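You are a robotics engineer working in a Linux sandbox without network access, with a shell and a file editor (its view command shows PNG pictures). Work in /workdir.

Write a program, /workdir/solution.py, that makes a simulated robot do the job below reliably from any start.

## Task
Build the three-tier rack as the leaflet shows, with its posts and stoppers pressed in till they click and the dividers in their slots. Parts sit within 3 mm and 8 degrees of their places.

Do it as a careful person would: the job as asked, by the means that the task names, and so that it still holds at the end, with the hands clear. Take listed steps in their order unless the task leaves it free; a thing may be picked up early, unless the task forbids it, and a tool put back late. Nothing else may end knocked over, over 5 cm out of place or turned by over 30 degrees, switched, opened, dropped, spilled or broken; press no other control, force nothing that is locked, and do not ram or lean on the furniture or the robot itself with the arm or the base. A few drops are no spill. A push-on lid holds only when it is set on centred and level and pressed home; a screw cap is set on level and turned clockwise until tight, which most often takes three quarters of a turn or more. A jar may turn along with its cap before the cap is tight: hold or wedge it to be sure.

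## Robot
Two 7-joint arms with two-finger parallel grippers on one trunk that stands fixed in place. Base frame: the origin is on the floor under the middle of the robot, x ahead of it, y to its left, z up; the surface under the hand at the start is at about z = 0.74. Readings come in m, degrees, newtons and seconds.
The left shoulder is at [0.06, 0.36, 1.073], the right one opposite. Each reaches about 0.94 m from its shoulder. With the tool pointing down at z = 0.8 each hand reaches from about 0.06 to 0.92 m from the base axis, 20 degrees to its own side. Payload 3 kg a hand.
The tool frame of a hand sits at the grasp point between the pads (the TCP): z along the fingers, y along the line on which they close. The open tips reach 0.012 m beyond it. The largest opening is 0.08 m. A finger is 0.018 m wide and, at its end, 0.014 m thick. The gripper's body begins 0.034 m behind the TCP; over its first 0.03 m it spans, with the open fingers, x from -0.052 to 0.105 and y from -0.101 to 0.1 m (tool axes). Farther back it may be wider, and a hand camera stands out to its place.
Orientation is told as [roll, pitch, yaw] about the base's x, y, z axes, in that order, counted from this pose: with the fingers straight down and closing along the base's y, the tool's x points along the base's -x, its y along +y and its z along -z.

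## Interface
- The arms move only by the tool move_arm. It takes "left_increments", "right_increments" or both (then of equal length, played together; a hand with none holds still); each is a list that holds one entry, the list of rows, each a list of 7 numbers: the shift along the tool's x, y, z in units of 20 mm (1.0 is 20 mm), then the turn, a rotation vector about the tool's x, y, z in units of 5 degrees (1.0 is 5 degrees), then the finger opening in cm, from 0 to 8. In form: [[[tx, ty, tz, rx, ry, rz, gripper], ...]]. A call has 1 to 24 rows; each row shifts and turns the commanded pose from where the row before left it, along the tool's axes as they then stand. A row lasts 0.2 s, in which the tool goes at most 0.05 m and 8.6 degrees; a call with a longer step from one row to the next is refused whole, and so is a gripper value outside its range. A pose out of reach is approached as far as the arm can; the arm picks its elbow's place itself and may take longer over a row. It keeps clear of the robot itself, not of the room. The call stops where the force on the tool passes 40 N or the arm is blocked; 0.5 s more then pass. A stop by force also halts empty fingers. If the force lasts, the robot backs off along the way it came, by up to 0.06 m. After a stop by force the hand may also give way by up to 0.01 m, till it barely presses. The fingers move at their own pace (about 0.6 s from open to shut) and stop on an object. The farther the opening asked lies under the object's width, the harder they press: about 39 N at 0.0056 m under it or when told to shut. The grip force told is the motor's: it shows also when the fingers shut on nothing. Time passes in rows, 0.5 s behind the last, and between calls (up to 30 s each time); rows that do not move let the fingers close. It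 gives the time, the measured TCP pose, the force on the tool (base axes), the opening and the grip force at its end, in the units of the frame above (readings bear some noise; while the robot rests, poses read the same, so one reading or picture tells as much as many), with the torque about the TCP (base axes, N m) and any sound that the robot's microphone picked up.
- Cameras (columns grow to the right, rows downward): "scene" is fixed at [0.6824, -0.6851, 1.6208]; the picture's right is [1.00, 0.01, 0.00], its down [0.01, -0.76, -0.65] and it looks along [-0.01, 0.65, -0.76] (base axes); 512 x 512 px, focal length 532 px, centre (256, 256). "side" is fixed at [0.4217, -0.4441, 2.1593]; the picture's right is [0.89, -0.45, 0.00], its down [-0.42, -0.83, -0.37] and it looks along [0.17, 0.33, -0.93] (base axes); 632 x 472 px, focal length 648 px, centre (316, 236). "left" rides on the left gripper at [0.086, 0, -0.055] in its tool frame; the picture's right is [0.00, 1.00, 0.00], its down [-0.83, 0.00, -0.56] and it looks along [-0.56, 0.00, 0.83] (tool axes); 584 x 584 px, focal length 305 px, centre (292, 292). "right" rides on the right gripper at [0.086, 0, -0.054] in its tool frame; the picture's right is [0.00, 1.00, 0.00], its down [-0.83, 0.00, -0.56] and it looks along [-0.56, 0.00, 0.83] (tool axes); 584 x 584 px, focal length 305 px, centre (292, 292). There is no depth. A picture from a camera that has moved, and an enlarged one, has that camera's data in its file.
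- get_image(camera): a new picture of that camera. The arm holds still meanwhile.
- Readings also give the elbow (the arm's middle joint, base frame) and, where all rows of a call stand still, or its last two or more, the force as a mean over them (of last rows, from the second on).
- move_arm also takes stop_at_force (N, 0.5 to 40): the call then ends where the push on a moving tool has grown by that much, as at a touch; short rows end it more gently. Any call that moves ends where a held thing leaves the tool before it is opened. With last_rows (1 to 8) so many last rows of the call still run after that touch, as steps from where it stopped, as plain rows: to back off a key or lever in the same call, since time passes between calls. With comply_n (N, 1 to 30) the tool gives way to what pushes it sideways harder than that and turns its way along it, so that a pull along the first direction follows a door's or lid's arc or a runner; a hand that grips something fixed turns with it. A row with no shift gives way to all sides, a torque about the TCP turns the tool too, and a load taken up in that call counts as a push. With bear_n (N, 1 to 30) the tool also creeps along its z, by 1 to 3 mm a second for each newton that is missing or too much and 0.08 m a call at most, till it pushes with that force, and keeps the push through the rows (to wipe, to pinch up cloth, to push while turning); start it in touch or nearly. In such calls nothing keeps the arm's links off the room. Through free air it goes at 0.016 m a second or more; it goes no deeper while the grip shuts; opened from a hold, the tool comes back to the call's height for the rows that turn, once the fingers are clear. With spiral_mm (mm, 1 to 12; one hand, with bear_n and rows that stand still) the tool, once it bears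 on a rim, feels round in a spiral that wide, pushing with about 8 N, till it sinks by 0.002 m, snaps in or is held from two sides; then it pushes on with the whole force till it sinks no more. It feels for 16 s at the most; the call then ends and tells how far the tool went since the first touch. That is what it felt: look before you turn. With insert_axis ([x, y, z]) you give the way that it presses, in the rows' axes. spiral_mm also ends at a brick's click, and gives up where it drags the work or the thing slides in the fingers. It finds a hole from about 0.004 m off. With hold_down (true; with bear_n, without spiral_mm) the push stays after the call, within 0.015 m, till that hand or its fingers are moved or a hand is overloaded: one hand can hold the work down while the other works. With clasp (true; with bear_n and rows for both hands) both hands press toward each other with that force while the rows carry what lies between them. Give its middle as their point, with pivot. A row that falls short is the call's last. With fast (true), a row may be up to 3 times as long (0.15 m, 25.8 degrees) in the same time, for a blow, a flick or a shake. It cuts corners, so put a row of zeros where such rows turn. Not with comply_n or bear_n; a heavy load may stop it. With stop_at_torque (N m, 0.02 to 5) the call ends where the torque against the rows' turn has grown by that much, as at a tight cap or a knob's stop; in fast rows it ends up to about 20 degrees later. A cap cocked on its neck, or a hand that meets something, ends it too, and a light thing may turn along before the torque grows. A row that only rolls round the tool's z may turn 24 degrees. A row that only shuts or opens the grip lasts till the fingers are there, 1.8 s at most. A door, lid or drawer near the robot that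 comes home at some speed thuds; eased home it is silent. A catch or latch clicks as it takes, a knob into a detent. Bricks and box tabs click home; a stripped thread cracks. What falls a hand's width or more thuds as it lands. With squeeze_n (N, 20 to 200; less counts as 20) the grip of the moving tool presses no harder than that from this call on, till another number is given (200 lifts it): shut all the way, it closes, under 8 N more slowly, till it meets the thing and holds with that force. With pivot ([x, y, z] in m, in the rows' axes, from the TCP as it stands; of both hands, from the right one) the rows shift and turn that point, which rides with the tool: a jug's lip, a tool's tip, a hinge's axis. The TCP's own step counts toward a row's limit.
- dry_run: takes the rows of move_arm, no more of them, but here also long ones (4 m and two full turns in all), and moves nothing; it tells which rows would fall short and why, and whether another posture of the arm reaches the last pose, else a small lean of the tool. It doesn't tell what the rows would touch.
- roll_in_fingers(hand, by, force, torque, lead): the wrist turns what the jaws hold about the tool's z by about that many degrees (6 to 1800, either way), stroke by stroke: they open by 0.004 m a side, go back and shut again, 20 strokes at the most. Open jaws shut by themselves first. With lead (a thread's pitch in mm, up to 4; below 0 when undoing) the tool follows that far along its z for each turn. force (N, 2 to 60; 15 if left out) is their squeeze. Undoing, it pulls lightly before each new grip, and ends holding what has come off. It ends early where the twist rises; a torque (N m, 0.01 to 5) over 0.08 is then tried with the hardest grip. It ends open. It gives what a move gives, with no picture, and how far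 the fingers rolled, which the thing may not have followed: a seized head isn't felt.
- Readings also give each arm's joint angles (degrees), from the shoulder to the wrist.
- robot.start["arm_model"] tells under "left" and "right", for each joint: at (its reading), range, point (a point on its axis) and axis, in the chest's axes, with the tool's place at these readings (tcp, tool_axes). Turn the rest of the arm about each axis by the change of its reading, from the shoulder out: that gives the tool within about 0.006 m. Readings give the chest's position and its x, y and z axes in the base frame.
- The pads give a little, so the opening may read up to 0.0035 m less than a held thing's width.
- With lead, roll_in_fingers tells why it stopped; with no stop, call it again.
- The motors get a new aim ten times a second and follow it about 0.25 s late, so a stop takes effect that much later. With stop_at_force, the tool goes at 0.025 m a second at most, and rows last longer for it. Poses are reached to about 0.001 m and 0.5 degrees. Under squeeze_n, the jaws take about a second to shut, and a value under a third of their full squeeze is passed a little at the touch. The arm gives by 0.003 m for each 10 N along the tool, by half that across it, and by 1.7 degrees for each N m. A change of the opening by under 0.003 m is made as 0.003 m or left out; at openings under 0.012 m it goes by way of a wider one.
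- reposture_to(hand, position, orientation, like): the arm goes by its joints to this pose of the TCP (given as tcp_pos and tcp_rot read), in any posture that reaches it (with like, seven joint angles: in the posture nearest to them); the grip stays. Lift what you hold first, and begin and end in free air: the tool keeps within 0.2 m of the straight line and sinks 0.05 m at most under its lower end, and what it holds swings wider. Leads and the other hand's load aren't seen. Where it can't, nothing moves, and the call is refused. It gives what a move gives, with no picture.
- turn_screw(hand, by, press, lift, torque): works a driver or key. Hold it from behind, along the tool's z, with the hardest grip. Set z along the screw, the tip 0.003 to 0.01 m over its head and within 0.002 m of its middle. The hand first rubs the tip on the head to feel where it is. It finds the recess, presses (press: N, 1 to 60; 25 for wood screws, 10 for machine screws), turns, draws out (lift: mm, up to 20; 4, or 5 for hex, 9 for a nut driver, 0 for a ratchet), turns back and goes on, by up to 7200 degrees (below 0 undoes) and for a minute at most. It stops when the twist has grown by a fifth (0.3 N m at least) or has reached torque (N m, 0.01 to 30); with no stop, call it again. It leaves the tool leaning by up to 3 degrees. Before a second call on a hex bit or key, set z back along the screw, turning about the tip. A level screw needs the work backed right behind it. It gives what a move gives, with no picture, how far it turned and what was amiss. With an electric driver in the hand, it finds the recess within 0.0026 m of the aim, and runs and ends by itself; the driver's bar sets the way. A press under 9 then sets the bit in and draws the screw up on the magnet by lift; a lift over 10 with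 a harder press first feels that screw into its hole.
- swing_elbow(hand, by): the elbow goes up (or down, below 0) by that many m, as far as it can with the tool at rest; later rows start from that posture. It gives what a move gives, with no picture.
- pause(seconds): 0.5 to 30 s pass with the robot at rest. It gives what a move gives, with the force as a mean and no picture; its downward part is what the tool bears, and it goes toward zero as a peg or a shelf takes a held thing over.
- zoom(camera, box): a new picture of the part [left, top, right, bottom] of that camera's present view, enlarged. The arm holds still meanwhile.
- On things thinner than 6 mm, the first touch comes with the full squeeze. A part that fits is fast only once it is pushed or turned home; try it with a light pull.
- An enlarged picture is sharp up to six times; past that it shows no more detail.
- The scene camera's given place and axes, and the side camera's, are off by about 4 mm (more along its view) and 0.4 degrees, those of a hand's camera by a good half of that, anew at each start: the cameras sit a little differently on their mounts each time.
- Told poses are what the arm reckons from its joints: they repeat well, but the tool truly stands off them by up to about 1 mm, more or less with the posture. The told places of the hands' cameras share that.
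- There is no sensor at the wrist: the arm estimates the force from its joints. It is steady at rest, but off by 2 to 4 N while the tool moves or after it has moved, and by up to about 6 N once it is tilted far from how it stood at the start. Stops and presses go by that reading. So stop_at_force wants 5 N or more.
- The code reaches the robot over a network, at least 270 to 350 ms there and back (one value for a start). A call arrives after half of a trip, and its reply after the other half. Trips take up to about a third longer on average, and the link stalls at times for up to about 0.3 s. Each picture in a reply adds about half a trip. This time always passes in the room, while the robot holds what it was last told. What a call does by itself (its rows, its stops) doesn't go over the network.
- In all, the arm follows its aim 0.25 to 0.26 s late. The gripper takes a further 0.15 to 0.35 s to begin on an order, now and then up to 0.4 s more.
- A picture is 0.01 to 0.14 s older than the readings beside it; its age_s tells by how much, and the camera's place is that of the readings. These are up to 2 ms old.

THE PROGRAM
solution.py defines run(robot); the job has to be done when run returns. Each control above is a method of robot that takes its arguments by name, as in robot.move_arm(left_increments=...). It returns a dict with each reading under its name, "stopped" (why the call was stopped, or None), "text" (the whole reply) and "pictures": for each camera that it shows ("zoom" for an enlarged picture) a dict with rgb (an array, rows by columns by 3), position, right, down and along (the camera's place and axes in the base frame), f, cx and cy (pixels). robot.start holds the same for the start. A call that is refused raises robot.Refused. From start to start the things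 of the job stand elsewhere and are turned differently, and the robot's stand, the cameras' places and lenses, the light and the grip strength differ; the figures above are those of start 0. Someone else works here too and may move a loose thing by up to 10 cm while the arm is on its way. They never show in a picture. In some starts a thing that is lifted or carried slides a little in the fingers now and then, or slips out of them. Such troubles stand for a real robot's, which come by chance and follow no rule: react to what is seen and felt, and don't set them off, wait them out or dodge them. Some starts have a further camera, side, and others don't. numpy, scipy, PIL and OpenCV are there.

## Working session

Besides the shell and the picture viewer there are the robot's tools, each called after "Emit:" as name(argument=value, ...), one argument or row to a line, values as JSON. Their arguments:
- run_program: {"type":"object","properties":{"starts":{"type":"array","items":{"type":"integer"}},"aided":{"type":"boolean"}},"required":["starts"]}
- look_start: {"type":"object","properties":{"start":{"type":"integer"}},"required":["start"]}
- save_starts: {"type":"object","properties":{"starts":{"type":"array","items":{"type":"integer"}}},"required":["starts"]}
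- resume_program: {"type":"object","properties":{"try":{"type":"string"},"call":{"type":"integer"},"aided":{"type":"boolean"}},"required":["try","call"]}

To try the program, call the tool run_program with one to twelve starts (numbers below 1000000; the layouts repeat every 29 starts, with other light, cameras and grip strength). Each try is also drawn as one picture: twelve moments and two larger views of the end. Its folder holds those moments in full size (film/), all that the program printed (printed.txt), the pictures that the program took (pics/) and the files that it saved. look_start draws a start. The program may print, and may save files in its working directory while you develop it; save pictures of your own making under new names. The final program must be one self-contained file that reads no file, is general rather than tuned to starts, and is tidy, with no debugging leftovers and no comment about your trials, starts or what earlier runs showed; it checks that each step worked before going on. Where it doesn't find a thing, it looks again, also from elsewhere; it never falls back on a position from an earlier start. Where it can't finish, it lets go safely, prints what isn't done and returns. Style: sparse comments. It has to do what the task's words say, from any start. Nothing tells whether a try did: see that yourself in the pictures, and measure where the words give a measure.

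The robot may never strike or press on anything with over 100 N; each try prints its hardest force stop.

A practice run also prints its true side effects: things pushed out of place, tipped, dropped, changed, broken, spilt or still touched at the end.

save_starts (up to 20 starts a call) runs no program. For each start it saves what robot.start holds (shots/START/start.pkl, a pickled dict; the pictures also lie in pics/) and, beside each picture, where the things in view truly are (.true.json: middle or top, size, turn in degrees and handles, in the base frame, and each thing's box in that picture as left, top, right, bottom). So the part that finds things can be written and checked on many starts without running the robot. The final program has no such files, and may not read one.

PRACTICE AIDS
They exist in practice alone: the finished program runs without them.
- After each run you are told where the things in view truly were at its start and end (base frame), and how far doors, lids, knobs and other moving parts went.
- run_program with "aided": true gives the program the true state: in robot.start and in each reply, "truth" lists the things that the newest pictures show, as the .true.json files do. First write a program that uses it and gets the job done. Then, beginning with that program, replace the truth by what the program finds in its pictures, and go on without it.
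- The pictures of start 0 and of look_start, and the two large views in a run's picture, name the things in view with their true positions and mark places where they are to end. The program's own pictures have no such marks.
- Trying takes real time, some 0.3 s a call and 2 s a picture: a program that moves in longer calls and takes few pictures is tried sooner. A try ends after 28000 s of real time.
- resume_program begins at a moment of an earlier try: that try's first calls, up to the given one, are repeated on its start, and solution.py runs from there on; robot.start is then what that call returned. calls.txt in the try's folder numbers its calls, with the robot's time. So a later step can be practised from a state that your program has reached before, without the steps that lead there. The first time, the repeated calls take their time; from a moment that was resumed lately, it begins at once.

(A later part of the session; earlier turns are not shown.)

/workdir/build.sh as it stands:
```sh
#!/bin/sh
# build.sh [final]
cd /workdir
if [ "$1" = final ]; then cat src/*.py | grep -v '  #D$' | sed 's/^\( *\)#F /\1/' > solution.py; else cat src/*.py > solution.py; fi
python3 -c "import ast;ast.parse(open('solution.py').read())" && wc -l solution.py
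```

```bash
cd /workdir && grep -v "^   confirm [lpty]" runs/060_start284/log.txt | sed -n '/^relay post/,+42p' | cut -c1-150 | head -48; ./build.sh final; grep -c '#D' solution.py; awk 'length>120' solution.py | wc -l; diff bak/final_l.py solution.py; cp solution.py bak/final_m.py; rm -rf bak/src_m; cp -r src bak/src_m; grep -n "open(\|import " solution.py
```

```text
relay post 120 [3.4, 3.4, 3.5, 3.6, 3.6, 3.8, 3.8, 3.9] 10.8
pick white post at [0.7132 0.0111 0.7771] left cost 10.77 (0.6831 -0.0152 0.8046 -138.8 0.0 22.0)
      t373 r (0.5992 -0.5707 1.1096 0.0 0.0 0.0) err [-0.8, -0.7, -0.4] [0.0, 0.0, 0.0] F [-1.1, 1.8, -0.6] w 0.08 q [-3, 4, -19, 108, 2, 68, -22]   
      t374 r (0.5997 -0.5704 1.1096 -0.1 0.1 -0.0) err [-0.0, -0.2, -0.3] [-0.1, 0.1, -0.0] F [0.3, 1.7, -0.1] w 0.08 q [-16, 4, -6, 108, 0, 68, -22] 
      t377 l (0.6825 -0.0153 0.8494 -138.8 -0.1 22.1) err [-0.6, -0.1, -0.2] [0.0, -0.1, 0.1] F [-1.7, -0.1, 2.3] w 0.08 q [29, 45, 7, 86, -36, 49, -8
   confirm white post 0.93 moved [0.7, 0.3, 0.9] lean 119 turn -0.1
   picture v003_at_post
   grip (0.6838 -0.0149 0.8046 -138.9 0.0 22.0) 0.029 cost 10.52
      t380 l (0.6832 -0.0159 0.8465 -138.7 -0.1 22.0) err [0.3, -0.6, -0.0] [0.1, -0.1, -0.0] F [-1.0, 0.0, 1.5] w 0.0295 q [29, 46, 7, 86, -36, 49, -
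      t381 l (0.6839 -0.0149 0.8463 -138.7 -0.1 22.0) err [0.1, 0.0, -0.3] [0.2, -0.1, 0.0] F [-1.4, -0.3, 1.7] w 0.0295 q [29, 46, 7, 86, -36, 49, -8
      t382 l (0.6834 -0.0153 0.8373 -139.0 0.0 22.0) err [-0.4, -0.4, -0.3] [-0.1, 0.0, -0.0] F [-2.2, 0.3, 2.7] w 0.0295 q [29, 47, 7, 86, -37, 48, -
      t384 l (0.6837 -0.0146 0.8042 -139.1 0.0 22.0) err [-0.1, 0.3, -0.4] [-0.2, 0.0, -0.0] F [-1.4, -1.1, 3.2] w 0.0295 q [29, 50, 6, 84, -38, 46, -
      t386 l (0.6838 -0.0149 0.8047 -139.1 0.0 22.1) err [0.1, -0.1, 0.2] [-0.1, 0.0, 0.1] F [-0.9, -1.5, 3.6] w 0.0108 q [29, 50, 6, 84, -38, 46, -79
      t387 l (0.6838 -0.0145 0.8348 -139.0 0.0 22.0) err [0.0, 0.3, 0.2] [0.0, 0.0, -0.0] F [-0.7, -2.0, 0.5] w 0.0108 q [29, 47, 7, 86, -37, 48, -80]
   aim (0.5423 -0.2783 0.7756 -170.0 0.0 50.9) 8.7
      t391 l (0.5421 -0.2784 0.8010 -170.1 -0.2 50.9) err [-0.2, -0.1, 0.4] [-0.1, -0.2, 0.0] F [-1.0, -1.4, 1.4] w 0.0108 q [61, 64, -1, 65, -65, 53,
      t392 l (0.5422 -0.2783 0.7944 -170.0 -0.1 50.9) err [-0.1, 0.0, 0.8] [-0.0, -0.1, 0.0] F [-0.7, -1.1, 1.9] w 0.0108 q [61, 65, -1, 64, -65, 53, 
      t394 l (0.5426 -0.2784 0.7733 -170.0 -0.1 50.9) err [0.3, -0.1, 0.7] [-0.0, -0.1, 0.0] F [-1.7, -1.3, 5.3] w 0.0108 q [61, 68, -1, 62, -65, 52, 
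      t396 l (0.5424 -0.2786 0.7721 -170.1 0.1 50.8) err [-0.0, -0.3, -0.7] [-0.0, 0.2, -0.1] F [-1.5, -2.2, 2.2] w 0.0289 q [61, 68, -1, 62, -65, 52,
      t397 l (0.5429 -0.2781 0.8070 -170.1 0.1 50.8) err [0.5, 0.3, -0.6] [-0.0, 0.0, -0.1] F [-2.6, -2.7, 2.4] w 0.0289 q [61, 63, -1, 65, -65, 53, -
      t399 l (0.5421 -0.2780 0.8255 -170.1 0.1 50.8) err [-0.2, 0.3, -0.1] [-0.1, 0.1, -0.1] F [-2.0, -1.2, 2.4] w 0.0289 q [61, 61, -1, 67, -65, 53, 
      t400 l (0.5417 -0.2779 0.8353 -170.0 0.2 50.9) err [-0.6, 0.4, -0.3] [-0.0, 0.2, 0.0] F [-1.5, -0.6, 2.7] w 0.0796 q [61, 60, -1, 68, -65, 53, -
   confirm white post 0.93 moved [1.5, -0.8, -0.6] lean 91 turn -0.3
   picture v004_at_post
pick white post at [ 0.591  -0.2708  0.7709] right cost 2.08 (0.6073 -0.2680 0.7781 9.7 0.0 38.0)
      t407 l (0.5839 0.3431 1.0356 -45.4 -0.1 0.2) err [-0.6, -0.5, -1.1] [-0.0, -0.1, -0.3] F [-1.1, -2.3, 0.8] w 0.0796 q [2, -2, 0, 126, 0, 56, -44
      t410 l (0.5981 0.5696 1.1086 0.2 -0.1 0.1) err [-1.9, -0.4, -1.4] [0.2, -0.1, 0.1] F [-0.1, -1.6, -0.8] w 0.0796 q [-10, 4, -11, 108, 1, 68, -22
      t413 r (0.6073 -0.2679 0.8233 9.5 0.1 38.0) err [0.0, 0.1, 0.2] [-0.2, 0.1, 0.0] F [-2.1, -0.9, 0.5] w 0.08 q [2, 44, 10, 90, -6, 85, 4]   
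   confirm white post 0.95 moved [0.0, 0.1, -0.2] lean 91 turn 0.1
   picture v005_at_post
   grip (0.6073 -0.2678 0.7781 9.8 0.0 38.0) 0.032 cost 2.04
      t415 r (0.6073 -0.2680 0.8204 9.5 0.1 37.9) err [0.0, -0.0, 0.2] [-0.1, 0.1, -0.1] F [-1.3, -0.7, 1.1] w 0.0321 q [2, 44, 9, 90, -6, 84, 4]   
      t416 r (0.6073 -0.2679 0.8205 10.1 0.1 37.9) err [0.0, -0.1, 0.4] [0.3, 0.1, -0.1] F [-1.9, -1.7, 0.8] w 0.0321 q [2, 44, 10, 90, -6, 84, 4]   
      t417 r (0.6070 -0.2677 0.8113 10.0 0.1 38.0) err [-0.3, 0.1, 0.2] [0.2, 0.1, 0.0] F [-1.3, -1.8, 0.5] w 0.0321 q [2, 45, 9, 90, -6, 84, 4]   
      t420 r (0.6073 -0.2677 0.7779 10.0 0.1 37.9) err [0.0, 0.1, -0.2] [0.2, 0.1, -0.1] F [-2.5, -1.7, 1.2] w 0.0321 q [2, 49, 9, 89, -6, 81, 4] {'st
      t421 r (0.6073 -0.2678 0.7784 9.7 -0.2 38.1) err [0.0, -0.0, 0.3] [-0.2, -0.2, 0.1] F [-1.2, -0.8, 1.0] w 0.0165 q [2, 49, 9, 88, -6, 81, 4]   
      t423 r (0.6069 -0.2678 0.8083 9.7 -0.2 38.1) err [-0.4, -0.0, 0.1] [-0.1, -0.1, 0.1] F [-2.6, -1.9, -1.0] w 0.0165 q [2, 46, 9, 90, -6, 84, 4]  
   aim (0.8120 -0.1568 0.8371 75.0 -0.0 -52.5) 1.0
      t428 r (0.7983 -0.1645 0.8729 70.2 -0.1 -42.1) err [0.5, -0.1, 0.3] [-0.3, -0.1, 0.1] F [-0.7, 0.8, -2.5] w 0.0165 q [-29, 60, 50, 90, -3, 27, -
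      t429 r (0.7978 -0.1647 0.8727 70.4 -0.1 -42.2) err [-0.2, -0.2, 0.0] [0.0, -0.0, -0.0] F [-0.9, 0.2, -3.1] w 0.0165 q [-16, 51, 34, 89, 26, 30, 
      t431 r (0.7979 -0.1639 0.8729 70.4 0.1 -42.1) err [-0.1, 0.6, 0.2] [-0.0, 0.1, 0.1] F [-1.7, 0.1, -2.7] w 0.0165 q [0, 46, 14, 87, 49, 37, -100]
      t432 r (0.7979 -0.1640 0.8726 70.3 0.1 -42.1) err [-0.1, 0.5, -0.1] [-0.1, 0.2, 0.1] F [-1.2, 1.1, -2.4] w 0.0165 q [9, 46, 2, 86, 59, 42, -104]
      t434 r (0.8117 -0.1567 0.8714 74.8 -0.1 -52.3) err [-0.3, 0.1, 0.3] [-0.2, -0.1, 0.2] F [-1.4, -0.2, -1.1] w 0.0165 q [3, 51, 8, 80, 64, 48, -11
2442 solution.py
0
0
1737a1738,1740
>         if thing.kind == 'post' and plan.ways is seizes and not thing.upright:
>             # To be laid elsewhere, a fallen post may be taken by a thin end.
>             narrowest = 0.007
2:import itertools
3:from collections import namedtuple
4:from dataclasses import dataclass
6:import cv2
7:import numpy as np
8:from scipy import ndimage
9:from scipy.spatial import ConvexHull
10:from scipy.spatial.transform import Rotation
```

View /workdir/runs/060_start284/film.png

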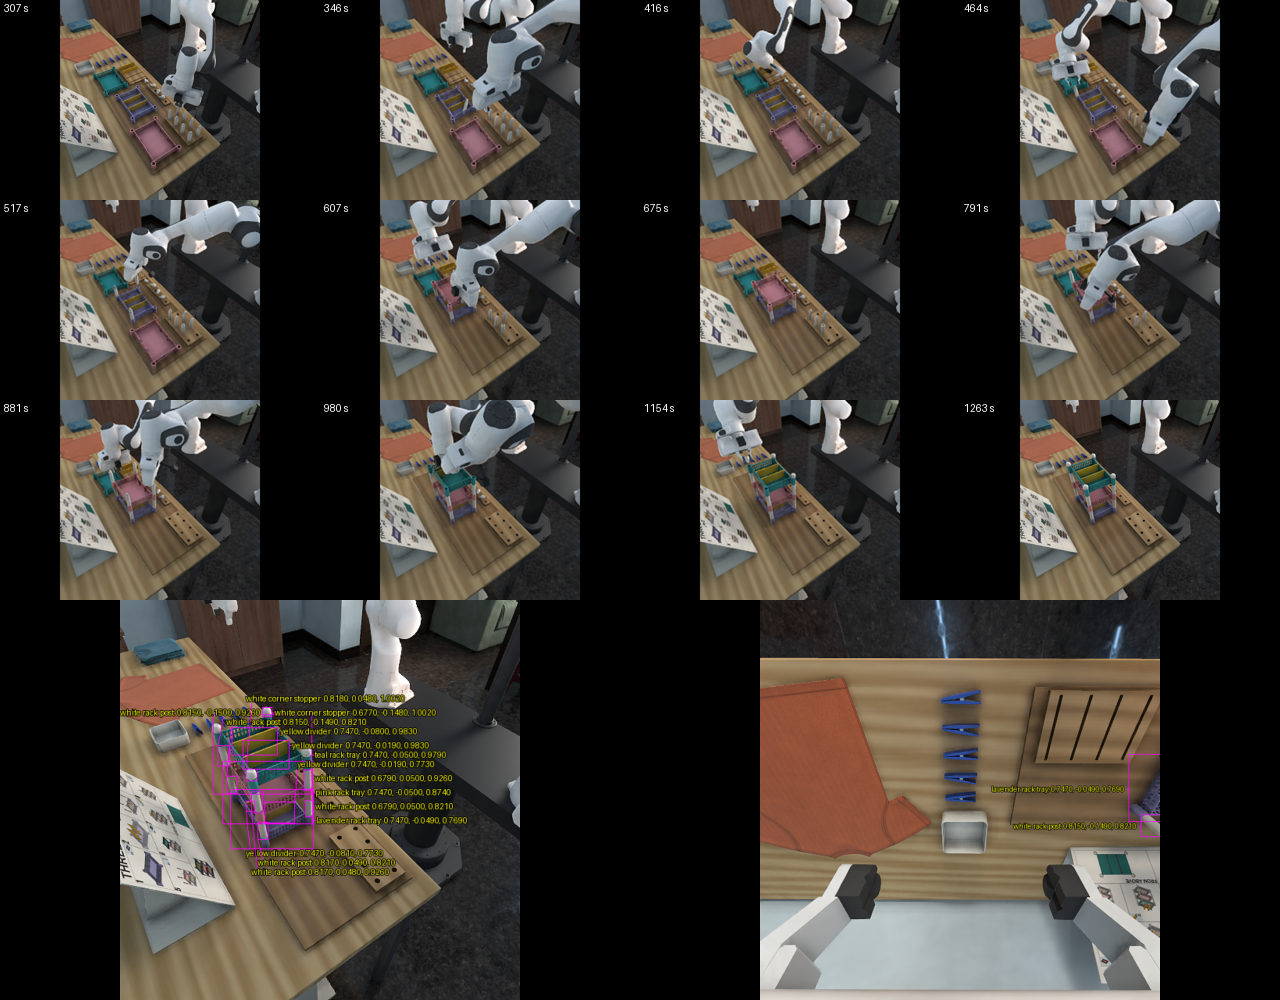

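Emit:
run_program(
  starts=[315,316,317,318,319,320,321,322,323,324,325,326],
)

```text
start 315: the program ran to its end; ended at 1088 s after 526 calls; force stops 0; side effects: none; picture: runs/061_start315/film.png
truly, at the start (base frame, m): lavender rack tray middle [0.734, -0.043, 0.769], turned -91.0 degrees; pink rack tray middle [0.793, 0.291, 0.769], turned 1.0 degrees; teal rack tray middle [0.774, -0.309, 0.769], turned -91.0 degrees; yellow divider middle [0.613, -0.231, 0.769], turned -91.0 degrees; yellow divider middle [0.612, -0.283, 0.769], turned -91.0 degrees; yellow divider middle [0.611, -0.335, 0.769], turned -91.0 degrees; yellow divider middle [0.61, -0.387, 0.769], turned -91.0 degrees; white rack post middle [0.585, 0.314, 0.796], turned 179.0 degrees; white rack post middle [0.584, 0.262, 0.796], turned 179.0 degrees; white rack post middle [0.583, 0.21, 0.796], turned 179.0 degrees; white rack post middle [0.582, 0.158, 0.796], turned 179.0 degrees; white rack post middle [0.64, 0.313, 0.796], turned 179.0 degrees; white rack post middle [0.639, 0.261, 0.796], turned 179.0 degrees; white rack post middle [0.638, 0.209, 0.796], turned 179.0 degrees; white rack post middle [0.637, 0.157, 0.796], turned 179.0 degrees; white corner stopper middle [0.543, -0.189, 0.76], turned 75.0 degrees
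truly, at the end (base frame, m): lavender rack tray middle [0.738, -0.038, 0.769], turned -92.0 degrees; pink rack tray middle [0.738, -0.037, 0.874], turned -92.0 degrees; teal rack tray middle [0.738, -0.036, 0.979], turned -92.0 degrees; yellow divider middle [0.736, -0.069, 0.773], turned -92.0 degrees; yellow divider middle [0.738, -0.006, 0.773], turned -92.0 degrees; yellow divider middle [0.737, -0.067, 0.983], turned -92.0 degrees; yellow divider middle [0.739, -0.005, 0.983], turned -92.0 degrees; white rack post middle [0.666, -0.134, 0.821], turned -166.0 degrees; white rack post middle [0.672, 0.064, 0.821], turned 176.0 degrees; white rack post middle [0.672, 0.064, 0.926], turned 178.0 degrees; white rack post middle [0.804, -0.139, 0.821], turned 177.0 degrees; white rack post middle [0.81, 0.059, 0.821], turned -169.0 degrees; white rack post middle [0.81, 0.06, 0.926], turned -154.0 degrees; white rack post middle [0.666, -0.134, 0.926], turned 177.0 degrees; white rack post middle [0.804, -0.138, 0.926], turned 162.0 degrees; white corner stopper middle [0.804, -0.137, 1.002], turned -111.0 degrees
Trying again, as the white stopper is not where it was.
The rack is built.

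start 316: the program ran to its end; ended at 991 s after 494 calls; force stops 0; side effects: none; picture: runs/061_start316/film.png
truly, at the start (base frame, m): lavender rack tray middle [0.748, -0.003, 0.769], turned 162.0 degrees; pink rack tray middle [0.768, 0.274, 0.769], turned -90.0 degrees; teal rack tray middle [0.776, -0.308, 0.769], turned 98.0 degrees; yellow divider middle [0.61, -0.18, 0.769], turned -90.0 degrees; yellow divider middle [0.61, -0.232, 0.769], turned -90.0 degrees; yellow divider middle [0.61, -0.284, 0.769], turned -90.0 degrees; yellow divider middle [0.61, -0.336, 0.769], turned -90.0 degrees; white rack post middle [0.575, 0.365, 0.796], turned 180.0 degrees; white rack post middle [0.575, 0.313, 0.796], turned 180.0 degrees; white rack post middle [0.575, 0.261, 0.796], turned 180.0 degrees; white rack post middle [0.575, 0.209, 0.796], turned 180.0 degrees; white rack post middle [0.63, 0.365, 0.796], turned 180.0 degrees; white rack post middle [0.63, 0.313, 0.796], turned 180.0 degrees; white rack post middle [0.63, 0.261, 0.796], turned 180.0 degrees; white rack post middle [0.63, 0.209, 0.796], turned 180.0 degrees; white corner stopper middle [0.574, 0.04, 0.767], turned 126.0 degrees
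truly, at the end (base frame, m): lavender rack tray middle [0.686, 0.008, 0.769], turned 89.0 degrees; pink rack tray middle [0.686, 0.008, 0.874], turned -91.0 degrees; teal rack tray middle [0.687, 0.008, 0.979], turned 89.0 degrees; yellow divider middle [0.685, -0.023, 0.773], turned -91.0 degrees; yellow divider middle [0.686, 0.04, 0.773], turned -91.0 degrees; yellow divider middle [0.686, -0.023, 0.983], turned -91.0 degrees; yellow divider middle [0.687, 0.04, 0.983], turned -91.0 degrees; white rack post middle [0.756, 0.106, 0.821], turned 163.0 degrees; white rack post middle [0.754, -0.092, 0.926], turned -90.0 degrees; white rack post middle [0.757, 0.106, 0.926], turned 179.0 degrees; white rack post middle [0.754, -0.091, 0.821], turned -178.0 degrees; white rack post middle [0.616, -0.09, 0.821], turned 180.0 degrees; white rack post middle [0.618, 0.108, 0.821], turned 179.0 degrees; white rack post middle [0.616, -0.09, 0.926], turned 178.0 degrees; white rack post middle [0.619, 0.108, 0.926], turned 180.0 degrees; white corner stopper middle [0.754, -0.092, 1.002], turned 155.0 degrees
The rack is built.

start 317: the program ran to its end; ended at 1296 s after 600 calls; force stops 0; side effects: none; picture: runs/061_start317/film.png
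truly, at the start (base frame, m): lavender rack tray middle [0.821, 0.002, 0.769], turned -18.0 degrees; pink rack tray middle [0.842, 0.272, 0.769], turned -93.0 degrees; teal rack tray middle [0.824, -0.258, 0.769], turned -93.0 degrees; yellow divider middle [0.665, -0.175, 0.769], turned -93.0 degrees; yellow divider middle [0.663, -0.227, 0.769], turned -93.0 degrees; yellow divider middle [0.66, -0.279, 0.769], turned -93.0 degrees; yellow divider middle [0.658, -0.331, 0.769], turned -93.0 degrees; white rack post middle [0.653, 0.371, 0.796], turned 177.0 degrees; white rack post middle [0.651, 0.319, 0.796], turned 177.0 degrees; white rack post middle [0.648, 0.267, 0.796], turned 177.0 degrees; white rack post middle [0.646, 0.215, 0.796], turned 177.0 degrees; white rack post middle [0.708, 0.368, 0.796], turned 177.0 degrees; white rack post middle [0.706, 0.316, 0.796], turned 177.0 degrees; white rack post middle [0.703, 0.264, 0.796], turned 177.0 degrees; white rack post middle [0.701, 0.212, 0.796], turned 177.0 degrees; white corner stopper middle [0.607, -0.094, 0.76], turned 97.0 degrees
truly, at the end (base frame, m): lavender rack tray middle [0.751, 0.015, 0.769], turned -94.0 degrees; pink rack tray middle [0.751, 0.016, 0.874], turned -94.0 degrees; teal rack tray middle [0.751, 0.017, 0.979], turned -94.0 degrees; yellow divider middle [0.748, -0.016, 0.773], turned -94.0 degrees; yellow divider middle [0.753, 0.046, 0.773], turned 86.0 degrees; yellow divider middle [0.749, -0.014, 0.983], turned 86.0 degrees; yellow divider middle [0.753, 0.048, 0.983], turned 86.0 degrees; white rack post middle [0.675, -0.079, 0.821], turned 174.0 degrees; white rack post middle [0.688, 0.119, 0.821], turned 173.0 degrees; white rack post middle [0.826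, 0.11, 0.926], turned -158.0 degrees; white rack post middle [0.813, -0.088, 0.821], turned 174.0 degrees; white rack post middle [0.826, 0.11, 0.821], turned 174.0 degrees; white rack post middle [0.813, -0.087, 0.926], turned -173.0 degrees; white rack post middle [0.676, -0.078, 0.926], turned 172.0 degrees; white rack post middle [0.689, 0.119, 0.926], turned 173.0 degrees; white corner stopper middle [0.689, 0.12, 1.002], turned 63.0 degrees
Trying again, as the white stopper does not lie as it seemed.
The rack is built.

start 318: the program ran to its end; ended at 1247 s after 577 calls; force stops 0; side effects: none; picture: runs/061_start318/film.png
truly, at the start (base frame, m): lavender rack tray middle [0.862, 0.063, 0.769], turned -39.0 degrees; pink rack tray middle [0.882, 0.333, 0.769], turned -92.0 degrees; teal rack tray middle [0.875, -0.197, 0.769], turned -92.0 degrees; yellow divider middle [0.714, -0.118, 0.769], turned -92.0 degrees; yellow divider middle [0.713, -0.17, 0.769], turned -92.0 degrees; yellow divider middle [0.711, -0.222, 0.769], turned -92.0 degrees; yellow divider middle [0.71, -0.274, 0.769], turned -92.0 degrees; white rack post middle [0.692, 0.428, 0.796], turned 178.0 degrees; white rack post middle [0.691, 0.376, 0.796], turned 178.0 degrees; white rack post middle [0.689, 0.324, 0.796], turned 178.0 degrees; white rack post middle [0.688, 0.272, 0.796], turned 178.0 degrees; white rack post middle [0.747, 0.427, 0.796], turned 178.0 degrees; white rack post middle [0.746, 0.375, 0.796], turned 178.0 degrees; white rack post middle [0.744, 0.323, 0.796], turned 178.0 degrees; white rack post middle [0.743, 0.271, 0.796], turned 178.0 degrees; white corner stopper middle [0.683, 0.202, 0.76], turned -19.0 degrees
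truly, at the end (base frame, m): lavender rack tray middle [0.797, 0.07, 0.769], turned -91.0 degrees; pink rack tray middle [0.797, 0.07, 0.874], turned -91.0 degrees; teal rack tray middle [0.798, 0.07, 0.979], turned -91.0 degrees; yellow divider middle [0.796, 0.039, 0.773], turned -91.0 degrees; yellow divider middle [0.797, 0.101, 0.773], turned -91.0 degrees; yellow divider middle [0.798, 0.039, 0.983], turned -91.0 degrees; yellow divider middle [0.799, 0.101, 0.983], turned 89.0 degrees; white rack post middle [0.864, -0.03, 0.821], turned -168.0 degrees; white rack post middle [0.726, -0.028, 0.821], turned 176.0 degrees; white rack post middle [0.865, -0.03, 0.926], turned -153.0 degrees; white rack post middle [0.727, -0.028, 0.926], turned 177.0 degrees; white rack post middle [0.867, 0.168, 0.821], turned -169.0 degrees; white rack post middle [0.729, 0.17, 0.821], turned 176.0 degrees; white rack post middle [0.868, 0.168, 0.926], turned -154.0 degrees; white rack post middle [0.73, 0.17, 0.926], turned 176.0 degrees; white corner stopper middle [0.727, -0.028, 1.002], turned -111.0 degrees
Trying again, as the yellow divider slipped out.
The rack is built.

start 319: the program ran to its end; ended at 1149 s after 521 calls; force stops 0; side effects: none; picture: runs/061_start319/film.png
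truly, at the start (base frame, m): lavender rack tray middle [0.77, 0.013, 0.769], turned -90.0 degrees; pink rack tray middle [0.874, 0.336, 0.769], turned 172.0 degrees; teal rack tray middle [0.815, -0.251, 0.769], turned -90.0 degrees; yellow divider middle [0.652, -0.177, 0.769], turned -90.0 degrees; yellow divider middle [0.652, -0.229, 0.769], turned -90.0 degrees; yellow divider middle [0.652, -0.281, 0.769], turned -90.0 degrees; yellow divider middle [0.653, -0.333, 0.769], turned -90.0 degrees; white rack post middle [0.614, 0.368, 0.796], turned -180.0 degrees; white rack post middle [0.614, 0.316, 0.796], turned -180.0 degrees; white rack post middle [0.614, 0.264, 0.796], turned -180.0 degrees; white rack post middle [0.614, 0.212, 0.796], turned -180.0 degrees; white rack post middle [0.669, 0.368, 0.796], turned -180.0 degrees; white rack post middle [0.669, 0.316, 0.796], turned -180.0 degrees; white rack post middle [0.669, 0.264, 0.796], turned -180.0 degrees; white rack post middle [0.669, 0.212, 0.796], turned -180.0 degrees; white corner stopper middle [0.581, -0.029, 0.76], turned -13.0 degrees
truly, at the end (base frame, m): lavender rack tray middle [0.77, 0.014, 0.769], turned -90.0 degrees; pink rack tray middle [0.769, 0.015, 0.874], turned 90.0 degrees; teal rack tray middle [0.769, 0.015, 0.979], turned -90.0 degrees; yellow divider middle [0.769, -0.016, 0.773], turned -90.0 degrees; yellow divider middle [0.77, 0.046, 0.773], turned 90.0 degrees; yellow divider middle [0.769, -0.015, 0.983], turned 90.0 degrees; yellow divider middle [0.769, 0.047, 0.983], turned 90.0 degrees; white rack post middle [0.7, -0.084, 0.821], turned 178.0 degrees; white rack post middle [0.838, 0.114, 0.926], turned -75.0 degrees; white rack post middle [0.7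, 0.114, 0.926], turned 180.0 degrees; white rack post middle [0.838, -0.085, 0.821], turned 178.0 degrees; white rack post middle [0.839, 0.113, 0.821], turned -165.0 degrees; white rack post middle [0.701, 0.114, 0.821], turned -178.0 degrees; white rack post middle [0.7, -0.084, 0.926], turned 179.0 degrees; white rack post middle [0.838, -0.084, 0.926], turned 134.0 degrees; white corner stopper middle [0.7, 0.115, 1.002], turned -168.0 degrees
The rack is built.

start 320: the program ran to its end; ended at 1166 s after 554 calls; force stops 0; side effects: none; picture: runs/061_start320/film.png
truly, at the start (base frame, m): lavender rack tray middle [0.839, -0.089, 0.769], turned -91.0 degrees; pink rack tray middle [0.885, 0.221, 0.769], turned -76.0 degrees; teal rack tray middle [0.88, -0.354, 0.769], turned -91.0 degrees; yellow divider middle [0.718, -0.277, 0.769], turned -91.0 degrees; yellow divider middle [0.717, -0.329, 0.769], turned -91.0 degrees; yellow divider middle [0.716, -0.381, 0.769], turned -91.0 degrees; yellow divider middle [0.715, -0.432, 0.769], turned -91.0 degrees; white rack post middle [0.69, 0.269, 0.796], turned 179.0 degrees; white rack post middle [0.689, 0.217, 0.796], turned 179.0 degrees; white rack post middle [0.688, 0.165, 0.796], turned 179.0 degrees; white rack post middle [0.688, 0.113, 0.796], turned 179.0 degrees; white rack post middle [0.745, 0.268, 0.796], turned 179.0 degrees; white rack post middle [0.744, 0.216, 0.796], turned 179.0 degrees; white rack post middle [0.743, 0.164, 0.796], turned 179.0 degrees; white rack post middle [0.743, 0.112, 0.796], turned 179.0 degrees; white corner stopper middle [0.703, -0.207, 0.76], turned 41.0 degrees
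truly, at the end (base frame, m): lavender rack tray middle [0.811, -0.026, 0.769], turned -91.0 degrees; pink rack tray middle [0.811, -0.026, 0.874], turned -91.0 degrees; teal rack tray middle [0.811, -0.026, 0.979], turned -91.0 degrees; yellow divider middle [0.811, -0.057, 0.773], turned -91.0 degrees; yellow divider middle [0.812, 0.005, 0.773], turned 89.0 degrees; yellow divider middle [0.81, -0.057, 0.983], turned 89.0 degrees; yellow divider middle [0.811, 0.006, 0.983], turned 89.0 degrees; white rack post middle [0.881, 0.072, 0.821], turned -153.0 degrees; white rack post middle [0.881, 0.072, 0.926], turned 133.0 degrees; white rack post middle [0.879, -0.126, 0.926], turned 179.0 degrees; white rack post middle [0.741, -0.124, 0.821], turned 179.0 degrees; white rack post middle [0.743, 0.074, 0.821], turned 178.0 degrees; white rack post middle [0.741, -0.124, 0.926], turned 178.0 degrees; white rack post middle [0.743, 0.074, 0.926], turned 179.0 degrees; white rack post middle [0.879, -0.126, 0.821], turned -167.0 degrees; white corner stopper middle [0.879, -0.126, 1.002], turned -146.0 degrees
The rack is built.

start 321: the program ran to its end; ended at 1213 s after 549 calls; force stops 0; side effects: none; picture: runs/061_start321/film.png
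truly, at the start (base frame, m): lavender rack tray middle [0.828, 0.001, 0.769], turned -58.0 degrees; pink rack tray middle [0.883, 0.343, 0.769], turned 172.0 degrees; teal rack tray middle [0.84, -0.265, 0.769], turned -90.0 degrees; yellow divider middle [0.677, -0.19, 0.769], turned -90.0 degrees; yellow divider middle [0.677, -0.242, 0.769], turned -90.0 degrees; yellow divider middle [0.677, -0.294, 0.769], turned -90.0 degrees; yellow divider middle [0.677, -0.346, 0.769], turned -90.0 degrees; white rack post middle [0.64, 0.355, 0.796], turned 180.0 degrees; white rack post middle [0.64, 0.303, 0.796], turned 180.0 degrees; white rack post middle [0.64, 0.251, 0.796], turned 180.0 degrees; white rack post middle [0.64, 0.199, 0.796], turned 180.0 degrees; white rack post middle [0.695, 0.355, 0.796], turned 180.0 degrees; white rack post middle [0.695, 0.303, 0.796], turned 180.0 degrees; white rack post middle [0.695, 0.251, 0.796], turned 180.0 degrees; white rack post middle [0.695, 0.199, 0.796], turned 180.0 degrees; white corner stopper middle [0.754, 0.221, 0.76], turned 94.0 degrees
truly, at the end (base frame, m): lavender rack tray middle [0.755, 0.021, 0.769], turned -91.0 degrees; pink rack tray middle [0.755, 0.022, 0.874], turned 89.0 degrees; teal rack tray middle [0.755, 0.022, 0.979], turned -91.0 degrees; yellow divider middle [0.754, -0.01, 0.773], turned -91.0 degrees; yellow divider middle [0.755, 0.053, 0.773], turned 89.0 degrees; yellow divider middle [0.754, -0.009, 0.983], turned 89.0 degrees; yellow divider middle [0.755, 0.053, 0.983], turned 89.0 degrees; white rack post middle [0.685, -0.077, 0.821], turned 179.0 degrees; white rack post middle [0.687, 0.121, 0.821], turned -179.0 degrees; white rack post middle [0.825, 0.12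, 0.926], turned -150.0 degrees; white rack post middle [0.823, -0.079, 0.821], turned 164.0 degrees; white rack post middle [0.825, 0.119, 0.821], turned -180.0 degrees; white rack post middle [0.823, -0.078, 0.926], turned -167.0 degrees; white rack post middle [0.685, -0.077, 0.926], turned 180.0 degrees; white rack post middle [0.687, 0.121, 0.926], turned 179.0 degrees; white corner stopper middle [0.825, 0.12, 1.002], turned 178.0 degrees
The rack is built.

start 322: the program ran to its end; ended at 1223 s after 571 calls; force stops 0; side effects: none; picture: runs/061_start322/film.png
truly, at the start (base frame, m): lavender rack tray middle [0.753, -0.122, 0.769], turned 81.0 degrees; pink rack tray middle [0.769, 0.137, 0.769], turned -90.0 degrees; teal rack tray middle [0.773, -0.393, 0.769], turned -90.0 degrees; yellow divider middle [0.61, -0.317, 0.769], turned -90.0 degrees; yellow divider middle [0.61, -0.369, 0.769], turned -90.0 degrees; yellow divider middle [0.609, -0.421, 0.769], turned -90.0 degrees; yellow divider middle [0.609, -0.473, 0.769], turned -90.0 degrees; white rack post middle [0.576, 0.228, 0.796], turned 180.0 degrees; white rack post middle [0.576, 0.176, 0.796], turned 180.0 degrees; white rack post middle [0.576, 0.124, 0.796], turned 180.0 degrees; white rack post middle [0.575, 0.072, 0.796], turned 180.0 degrees; white rack post middle [0.631, 0.228, 0.796], turned 180.0 degrees; white rack post middle [0.631, 0.176, 0.796], turned 180.0 degrees; white rack post middle [0.631, 0.124, 0.796], turned 180.0 degrees; white rack post middle [0.63, 0.072, 0.796], turned 180.0 degrees; white corner stopper middle [0.583, -0.006, 0.76], turned 146.0 degrees
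truly, at the end (base frame, m): lavender rack tray middle [0.725, -0.074, 0.769], turned 80.0 degrees; pink rack tray middle [0.725, -0.075, 0.874], turned -100.0 degrees; teal rack tray middle [0.725, -0.075, 0.979], turned -100.0 degrees; yellow divider middle [0.72, -0.104, 0.773], turned -100.0 degrees; yellow divider middle [0.73, -0.043, 0.773], turned -100.0 degrees; yellow divider middle [0.72, -0.106, 0.983], turned -100.0 degrees; yellow divider middle [0.73, -0.045, 0.983], turned -100.0 degrees; white rack post middle [0.639, -0.159, 0.821], turned -177.0 degrees; white rack post middle [0.81, 0.01, 0.926], turned -85.0 degrees; white rack post middle [0.675, 0.035, 0.926], turned -177.0 degrees; white rack post middle [0.775, -0.184, 0.926], turned -176.0 degrees; white rack post middle [0.81, 0.011, 0.821], turned -162.0 degrees; white rack post middle [0.675, 0.036, 0.821], turned -177.0 degrees; white rack post middle [0.639, -0.16, 0.926], turned -178.0 degrees; white rack post middle [0.775, -0.184, 0.821], turned 174.0 degrees; white corner stopper middle [0.639, -0.16, 1.002], turned 166.0 degrees
Trying again, as the lavender tray is not where it was.
Trying again, as the white post has slid down to its pin.
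The rack is built.

start 323: the program ran to its end; ended at 1181 s after 536 calls; force stops 0; side effects: none; picture: runs/061_start323/film.png
truly, at the start (base frame, m): lavender rack tray middle [0.734, -0.05, 0.769], turned -89.0 degrees; pink rack tray middle [0.77, 0.215, 0.769], turned -89.0 degrees; teal rack tray middle [0.853, -0.37, 0.769], turned -5.0 degrees; yellow divider middle [0.618, -0.241, 0.769], turned -89.0 degrees; yellow divider middle [0.619, -0.293, 0.769], turned -89.0 degrees; yellow divider middle [0.619, -0.345, 0.769], turned -89.0 degrees; yellow divider middle [0.62, -0.397, 0.769], turned -89.0 degrees; white rack post middle [0.576, 0.303, 0.796], turned -179.0 degrees; white rack post middle [0.577, 0.251, 0.796], turned -179.0 degrees; white rack post middle [0.577, 0.199, 0.796], turned -179.0 degrees; white rack post middle [0.578, 0.147, 0.796], turned -179.0 degrees; white rack post middle [0.631, 0.304, 0.796], turned -179.0 degrees; white rack post middle [0.632, 0.252, 0.796], turned -179.0 degrees; white rack post middle [0.632, 0.2, 0.796], turned -179.0 degrees; white rack post middle [0.633, 0.148, 0.796], turned -179.0 degrees; white corner stopper middle [0.63, -0.196, 0.76], turned -64.0 degrees
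truly, at the end (base frame, m): lavender rack tray middle [0.737, -0.051, 0.769], turned -90.0 degrees; pink rack tray middle [0.737, -0.052, 0.874], turned -90.0 degrees; teal rack tray middle [0.738, -0.052, 0.979], turned 90.0 degrees; yellow divider middle [0.736, -0.083, 0.773], turned -90.0 degrees; yellow divider middle [0.736, -0.021, 0.773], turned -90.0 degrees; yellow divider middle [0.738, -0.084, 0.983], turned -90.0 degrees; yellow divider middle [0.738, -0.022, 0.983], turned -90.0 degrees; white rack post middle [0.668, -0.15, 0.821], turned -149.0 degrees; white rack post middle [0.806, 0.047, 0.926], turned -88.0 degrees; white rack post middle [0.668, 0.047, 0.926], turned -180.0 degrees; white rack post middle [0.806, -0.15, 0.821], turned 180.0 degrees; white rack post middle [0.806, 0.048, 0.821], turned -166.0 degrees; white rack post middle [0.668, 0.048, 0.821], turned -178.0 degrees; white rack post middle [0.668, -0.151, 0.926], turned 179.0 degrees; white rack post middle [0.806, -0.151, 0.926], turned 166.0 degrees; white corner stopper middle [0.807, -0.151, 1.002], turned -87.0 degrees
The rack is built.

start 324: the program ran to its end; ended at 1099 s after 526 calls; force stops 0; side effects: none; picture: runs/061_start324/film.png
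truly, at the start (base frame, m): lavender rack tray middle [0.735, -0.071, 0.769], turned -90.0 degrees; pink rack tray middle [0.775, 0.193, 0.769], turned -90.0 degrees; teal rack tray middle [0.779, -0.337, 0.769], turned -90.0 degrees; yellow divider middle [0.616, -0.261, 0.769], turned -90.0 degrees; yellow divider middle [0.616, -0.313, 0.769], turned -90.0 degrees; yellow divider middle [0.616, -0.365, 0.769], turned -90.0 degrees; yellow divider middle [0.615, -0.417, 0.769], turned -90.0 degrees; white rack post middle [0.582, 0.284, 0.796], turned 180.0 degrees; white rack post middle [0.582, 0.232, 0.796], turned 180.0 degrees; white rack post middle [0.582, 0.18, 0.796], turned 180.0 degrees; white rack post middle [0.582, 0.128, 0.796], turned 180.0 degrees; white rack post middle [0.637, 0.284, 0.796], turned 180.0 degrees; white rack post middle [0.637, 0.232, 0.796], turned 180.0 degrees; white rack post middle [0.637, 0.18, 0.796], turned 180.0 degrees; white rack post middle [0.637, 0.128, 0.796], turned 180.0 degrees; white corner stopper middle [0.618, -0.026, 0.76], turned 73.0 degrees
truly, at the end (base frame, m): lavender rack tray middle [0.738, -0.073, 0.769], turned -90.0 degrees; pink rack tray middle [0.738, -0.072, 0.874], turned -90.0 degrees; teal rack tray middle [0.739, -0.072, 0.979], turned -90.0 degrees; yellow divider middle [0.738, -0.104, 0.773], turned -90.0 degrees; yellow divider middle [0.737, -0.042, 0.773], turned -90.0 degrees; yellow divider middle [0.739, -0.102, 0.983], turned -90.0 degrees; yellow divider middle [0.739, -0.04, 0.983], turned -90.0 degrees; white rack post middle [0.669, -0.172, 0.821], turned -165.0 degrees; white rack post middle [0.807, 0.027, 0.926], turned -75.0 degrees; white rack post middle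 [0.67, -0.172, 0.926], turned -160.0 degrees; white rack post middle [0.807, -0.172, 0.821], turned -179.0 degrees; white rack post middle [0.807, 0.026, 0.821], turned -152.0 degrees; white rack post middle [0.669, 0.026, 0.821], turned 180.0 degrees; white rack post middle [0.669, 0.026, 0.926], turned 180.0 degrees; white rack post middle [0.808, -0.171, 0.926], turned 166.0 degrees; white corner stopper middle [0.669, 0.027, 1.002], turned 91.0 degrees
The rack is built.

start 325: the program ran to its end; ended at 277 s after 126 calls; force stops 10, the hardest at 49 N; side effects: none; picture: runs/061_start325/film.png
truly, at the start (base frame, m): lavender rack tray middle [0.813, -0.065, 0.769], turned 89.0 degrees; pink rack tray middle [0.777, 0.226, 0.769], turned -89.0 degrees; teal rack tray middle [0.789, -0.304, 0.769], turned -89.0 degrees; yellow divider middle [0.625, -0.231, 0.769], turned -89.0 degrees; yellow divider middle [0.626, -0.283, 0.769], turned -89.0 degrees; yellow divider middle [0.626, -0.335, 0.769], turned -89.0 degrees; yellow divider middle [0.627, -0.387, 0.769], turned -89.0 degrees; white rack post middle [0.583, 0.314, 0.796], turned -179.0 degrees; white rack post middle [0.583, 0.262, 0.796], turned -179.0 degrees; white rack post middle [0.584, 0.21, 0.796], turned -179.0 degrees; white rack post middle [0.584, 0.158, 0.796], turned -179.0 degrees; white rack post middle [0.638, 0.314, 0.796], turned -179.0 degrees; white rack post middle [0.638, 0.262, 0.796], turned -179.0 degrees; white rack post middle [0.639, 0.21, 0.796], turned -179.0 degrees; white rack post middle [0.639, 0.158, 0.796], turned -179.0 degrees; white corner stopper middle [0.625, 0.041, 0.76], turned 76.0 degrees
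truly, at the end (base frame, m): lavender rack tray middle [0.813, -0.065, 0.769], turned 89.0 degrees; pink rack tray middle [0.786, 0.159, 0.769], turned -92.0 degrees; teal rack tray middle [0.789, -0.304, 0.769], turned -89.0 degrees; yellow divider middle [0.625, -0.231, 0.769], turned -89.0 degrees; yellow divider middle [0.626, -0.283, 0.769], turned -89.0 degrees; yellow divider middle [0.626, -0.335, 0.769], turned -89.0 degrees; yellow divider middle [0.627, -0.387, 0.769], turned -89.0 degrees; white rack post middle [0.583, 0.314, 0.796], turned -179.0 degrees; white rack post middle [0.583, 0.262, 0.796], turned -179.0 degrees; white rack post middle [0.584, 0.21, 0.796], turned -179.0 degrees; white rack post middle [0.584, 0.158, 0.796], turned -179.0 degrees; white rack post middle [0.638, 0.314, 0.796], turned -179.0 degrees; white rack post middle [0.638, 0.262, 0.796], turned -179.0 degrees; white rack post middle [0.639, 0.21, 0.796], turned -179.0 degrees; white rack post middle [0.639, 0.158, 0.796], turned -179.0 degrees; white corner stopper middle [0.589, -0.048, 0.776], turned 87.0 degrees

Trying again, as the left arm was stopped: stopped in row 2 (left hand): the force on the tool passed its limit at 49 N (the readings are from after the stop); the commanded pose is now the measured one.
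Trying again, as the left arm was stopped: stopped in row 1 (left hand): the force on the tool passed its limit at 46 N (the readings are from after the stop); the commanded pose is now the measured one.
Trying again, as the left arm was stopped: stopped in row 2 (left hand): the force on the tool passed its limit at 47 N (the readings are from after the stop); the commanded pose is now the measured one.
Trying again, as the left arm was stopped: stopped in row 2 (left hand): the force on the tool passed its limit at 45 N (the readings are from after the stop); the commanded pose is now the measured one.
Trying again, as the left arm was stopped: stopped in row 2 (left hand): the force on the tool passed its limit at 42 N (the readings are from after the stop); the commanded pose is now the measured one.
Trying again, as the left arm was stopped: stopped in row 2 (left hand): the force on the tool passed its limit at 41 N (the readings are from after the stop); the commanded pose is now the measured one.
Trying again, as the left arm was stopped: stopped in row 2 (left hand): the force on the tool passed its limit at 43 N (the readings are from after the stop); the commanded pose is now the measured one.
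Trying again, as the left arm was stopped: stopped in row 2 (left hand): the force on the tool passed its limit at 41 N (the readings are from after the stop); the commanded pose is now the measured one.
The rack is not finished, as the left arm was stopped: stopped in row 2 (left hand): the force on the tool passed its limit at 41 N (the readings are from after the stop); the commanded pose is now the measured one. Not complete: the dividers on the lavender tray, the posts on the lavender tray, the next tray on the lavender tray, the posts on the pink tray, the next tray on the pink tray, the dividers on the teal tray, the stoppers on the teal tray.
While clearing up, the left arm was stopped: stopped in row 2 (left hand): the force on the tool passed its limit at 40 N (the readings are from after the stop); the commanded pose is now the measured one.
While clearing up, the left arm was stopped: stopped in row 1 (left hand): the force on the tool passed its limit at 43 N (the readings are from after the stop); the commanded pose is now the measured one.

start 326: the program ran to its end; ended at 1074 s after 519 calls; force stops 0; side effects: none; picture: runs/061_start326/film.png
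truly, at the start (base frame, m): lavender rack tray middle [0.746, -0.049, 0.769], turned -93.0 degrees; pink rack tray middle [0.797, 0.214, 0.769], turned -93.0 degrees; teal rack tray middle [0.778, -0.316, 0.769], turned -93.0 degrees; yellow divider middle [0.619, -0.233, 0.769], turned -93.0 degrees; yellow divider middle [0.616, -0.285, 0.769], turned -93.0 degrees; yellow divider middle [0.614, -0.336, 0.769], turned -93.0 degrees; yellow divider middle [0.611, -0.388, 0.769], turned -93.0 degrees; white rack post middle [0.609, 0.314, 0.796], turned 177.0 degrees; white rack post middle [0.606, 0.262, 0.796], turned 177.0 degrees; white rack post middle [0.604, 0.21, 0.796], turned 177.0 degrees; white rack post middle [0.601, 0.158, 0.796], turned 177.0 degrees; white rack post middle [0.664, 0.311, 0.796], turned 177.0 degrees; white rack post middle [0.661, 0.259, 0.796], turned 177.0 degrees; white rack post middle [0.659, 0.207, 0.796], turned 177.0 degrees; white rack post middle [0.656, 0.155, 0.796], turned 177.0 degrees; white corner stopper middle [0.606, 0.104, 0.76], turned 27.0 degrees
truly, at the end (base frame, m): lavender rack tray middle [0.748, -0.049, 0.769], turned -93.0 degrees; pink rack tray middle [0.748, -0.048, 0.874], turned -93.0 degrees; teal rack tray middle [0.748, -0.048, 0.979], turned -93.0 degrees; yellow divider middle [0.746, -0.079, 0.773], turned -93.0 degrees; yellow divider middle [0.748, -0.018, 0.773], turned -93.0 degrees; yellow divider middle [0.747, -0.079, 0.983], turned -93.0 degrees; yellow divider middle [0.75, -0.017, 0.983], turned -93.0 degrees; white rack post middle [0.821, 0.047, 0.821], turned -157.0 degrees; white rack post middle [0.683, 0.053, 0.821], turned 175.0 degrees; white rack post middle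 [0.675, -0.144, 0.926], turned -169.0 degrees; white rack post middle [0.812, -0.15, 0.926], turned 173.0 degrees; white rack post middle [0.674, -0.145, 0.821], turned 175.0 degrees; white rack post middle [0.821, 0.047, 0.926], turned -156.0 degrees; white rack post middle [0.684, 0.054, 0.926], turned -172.0 degrees; white rack post middle [0.812, -0.151, 0.821], turned 159.0 degrees; white corner stopper middle [0.822, 0.048, 1.002], turned 125.0 degrees
The rack is built.
```

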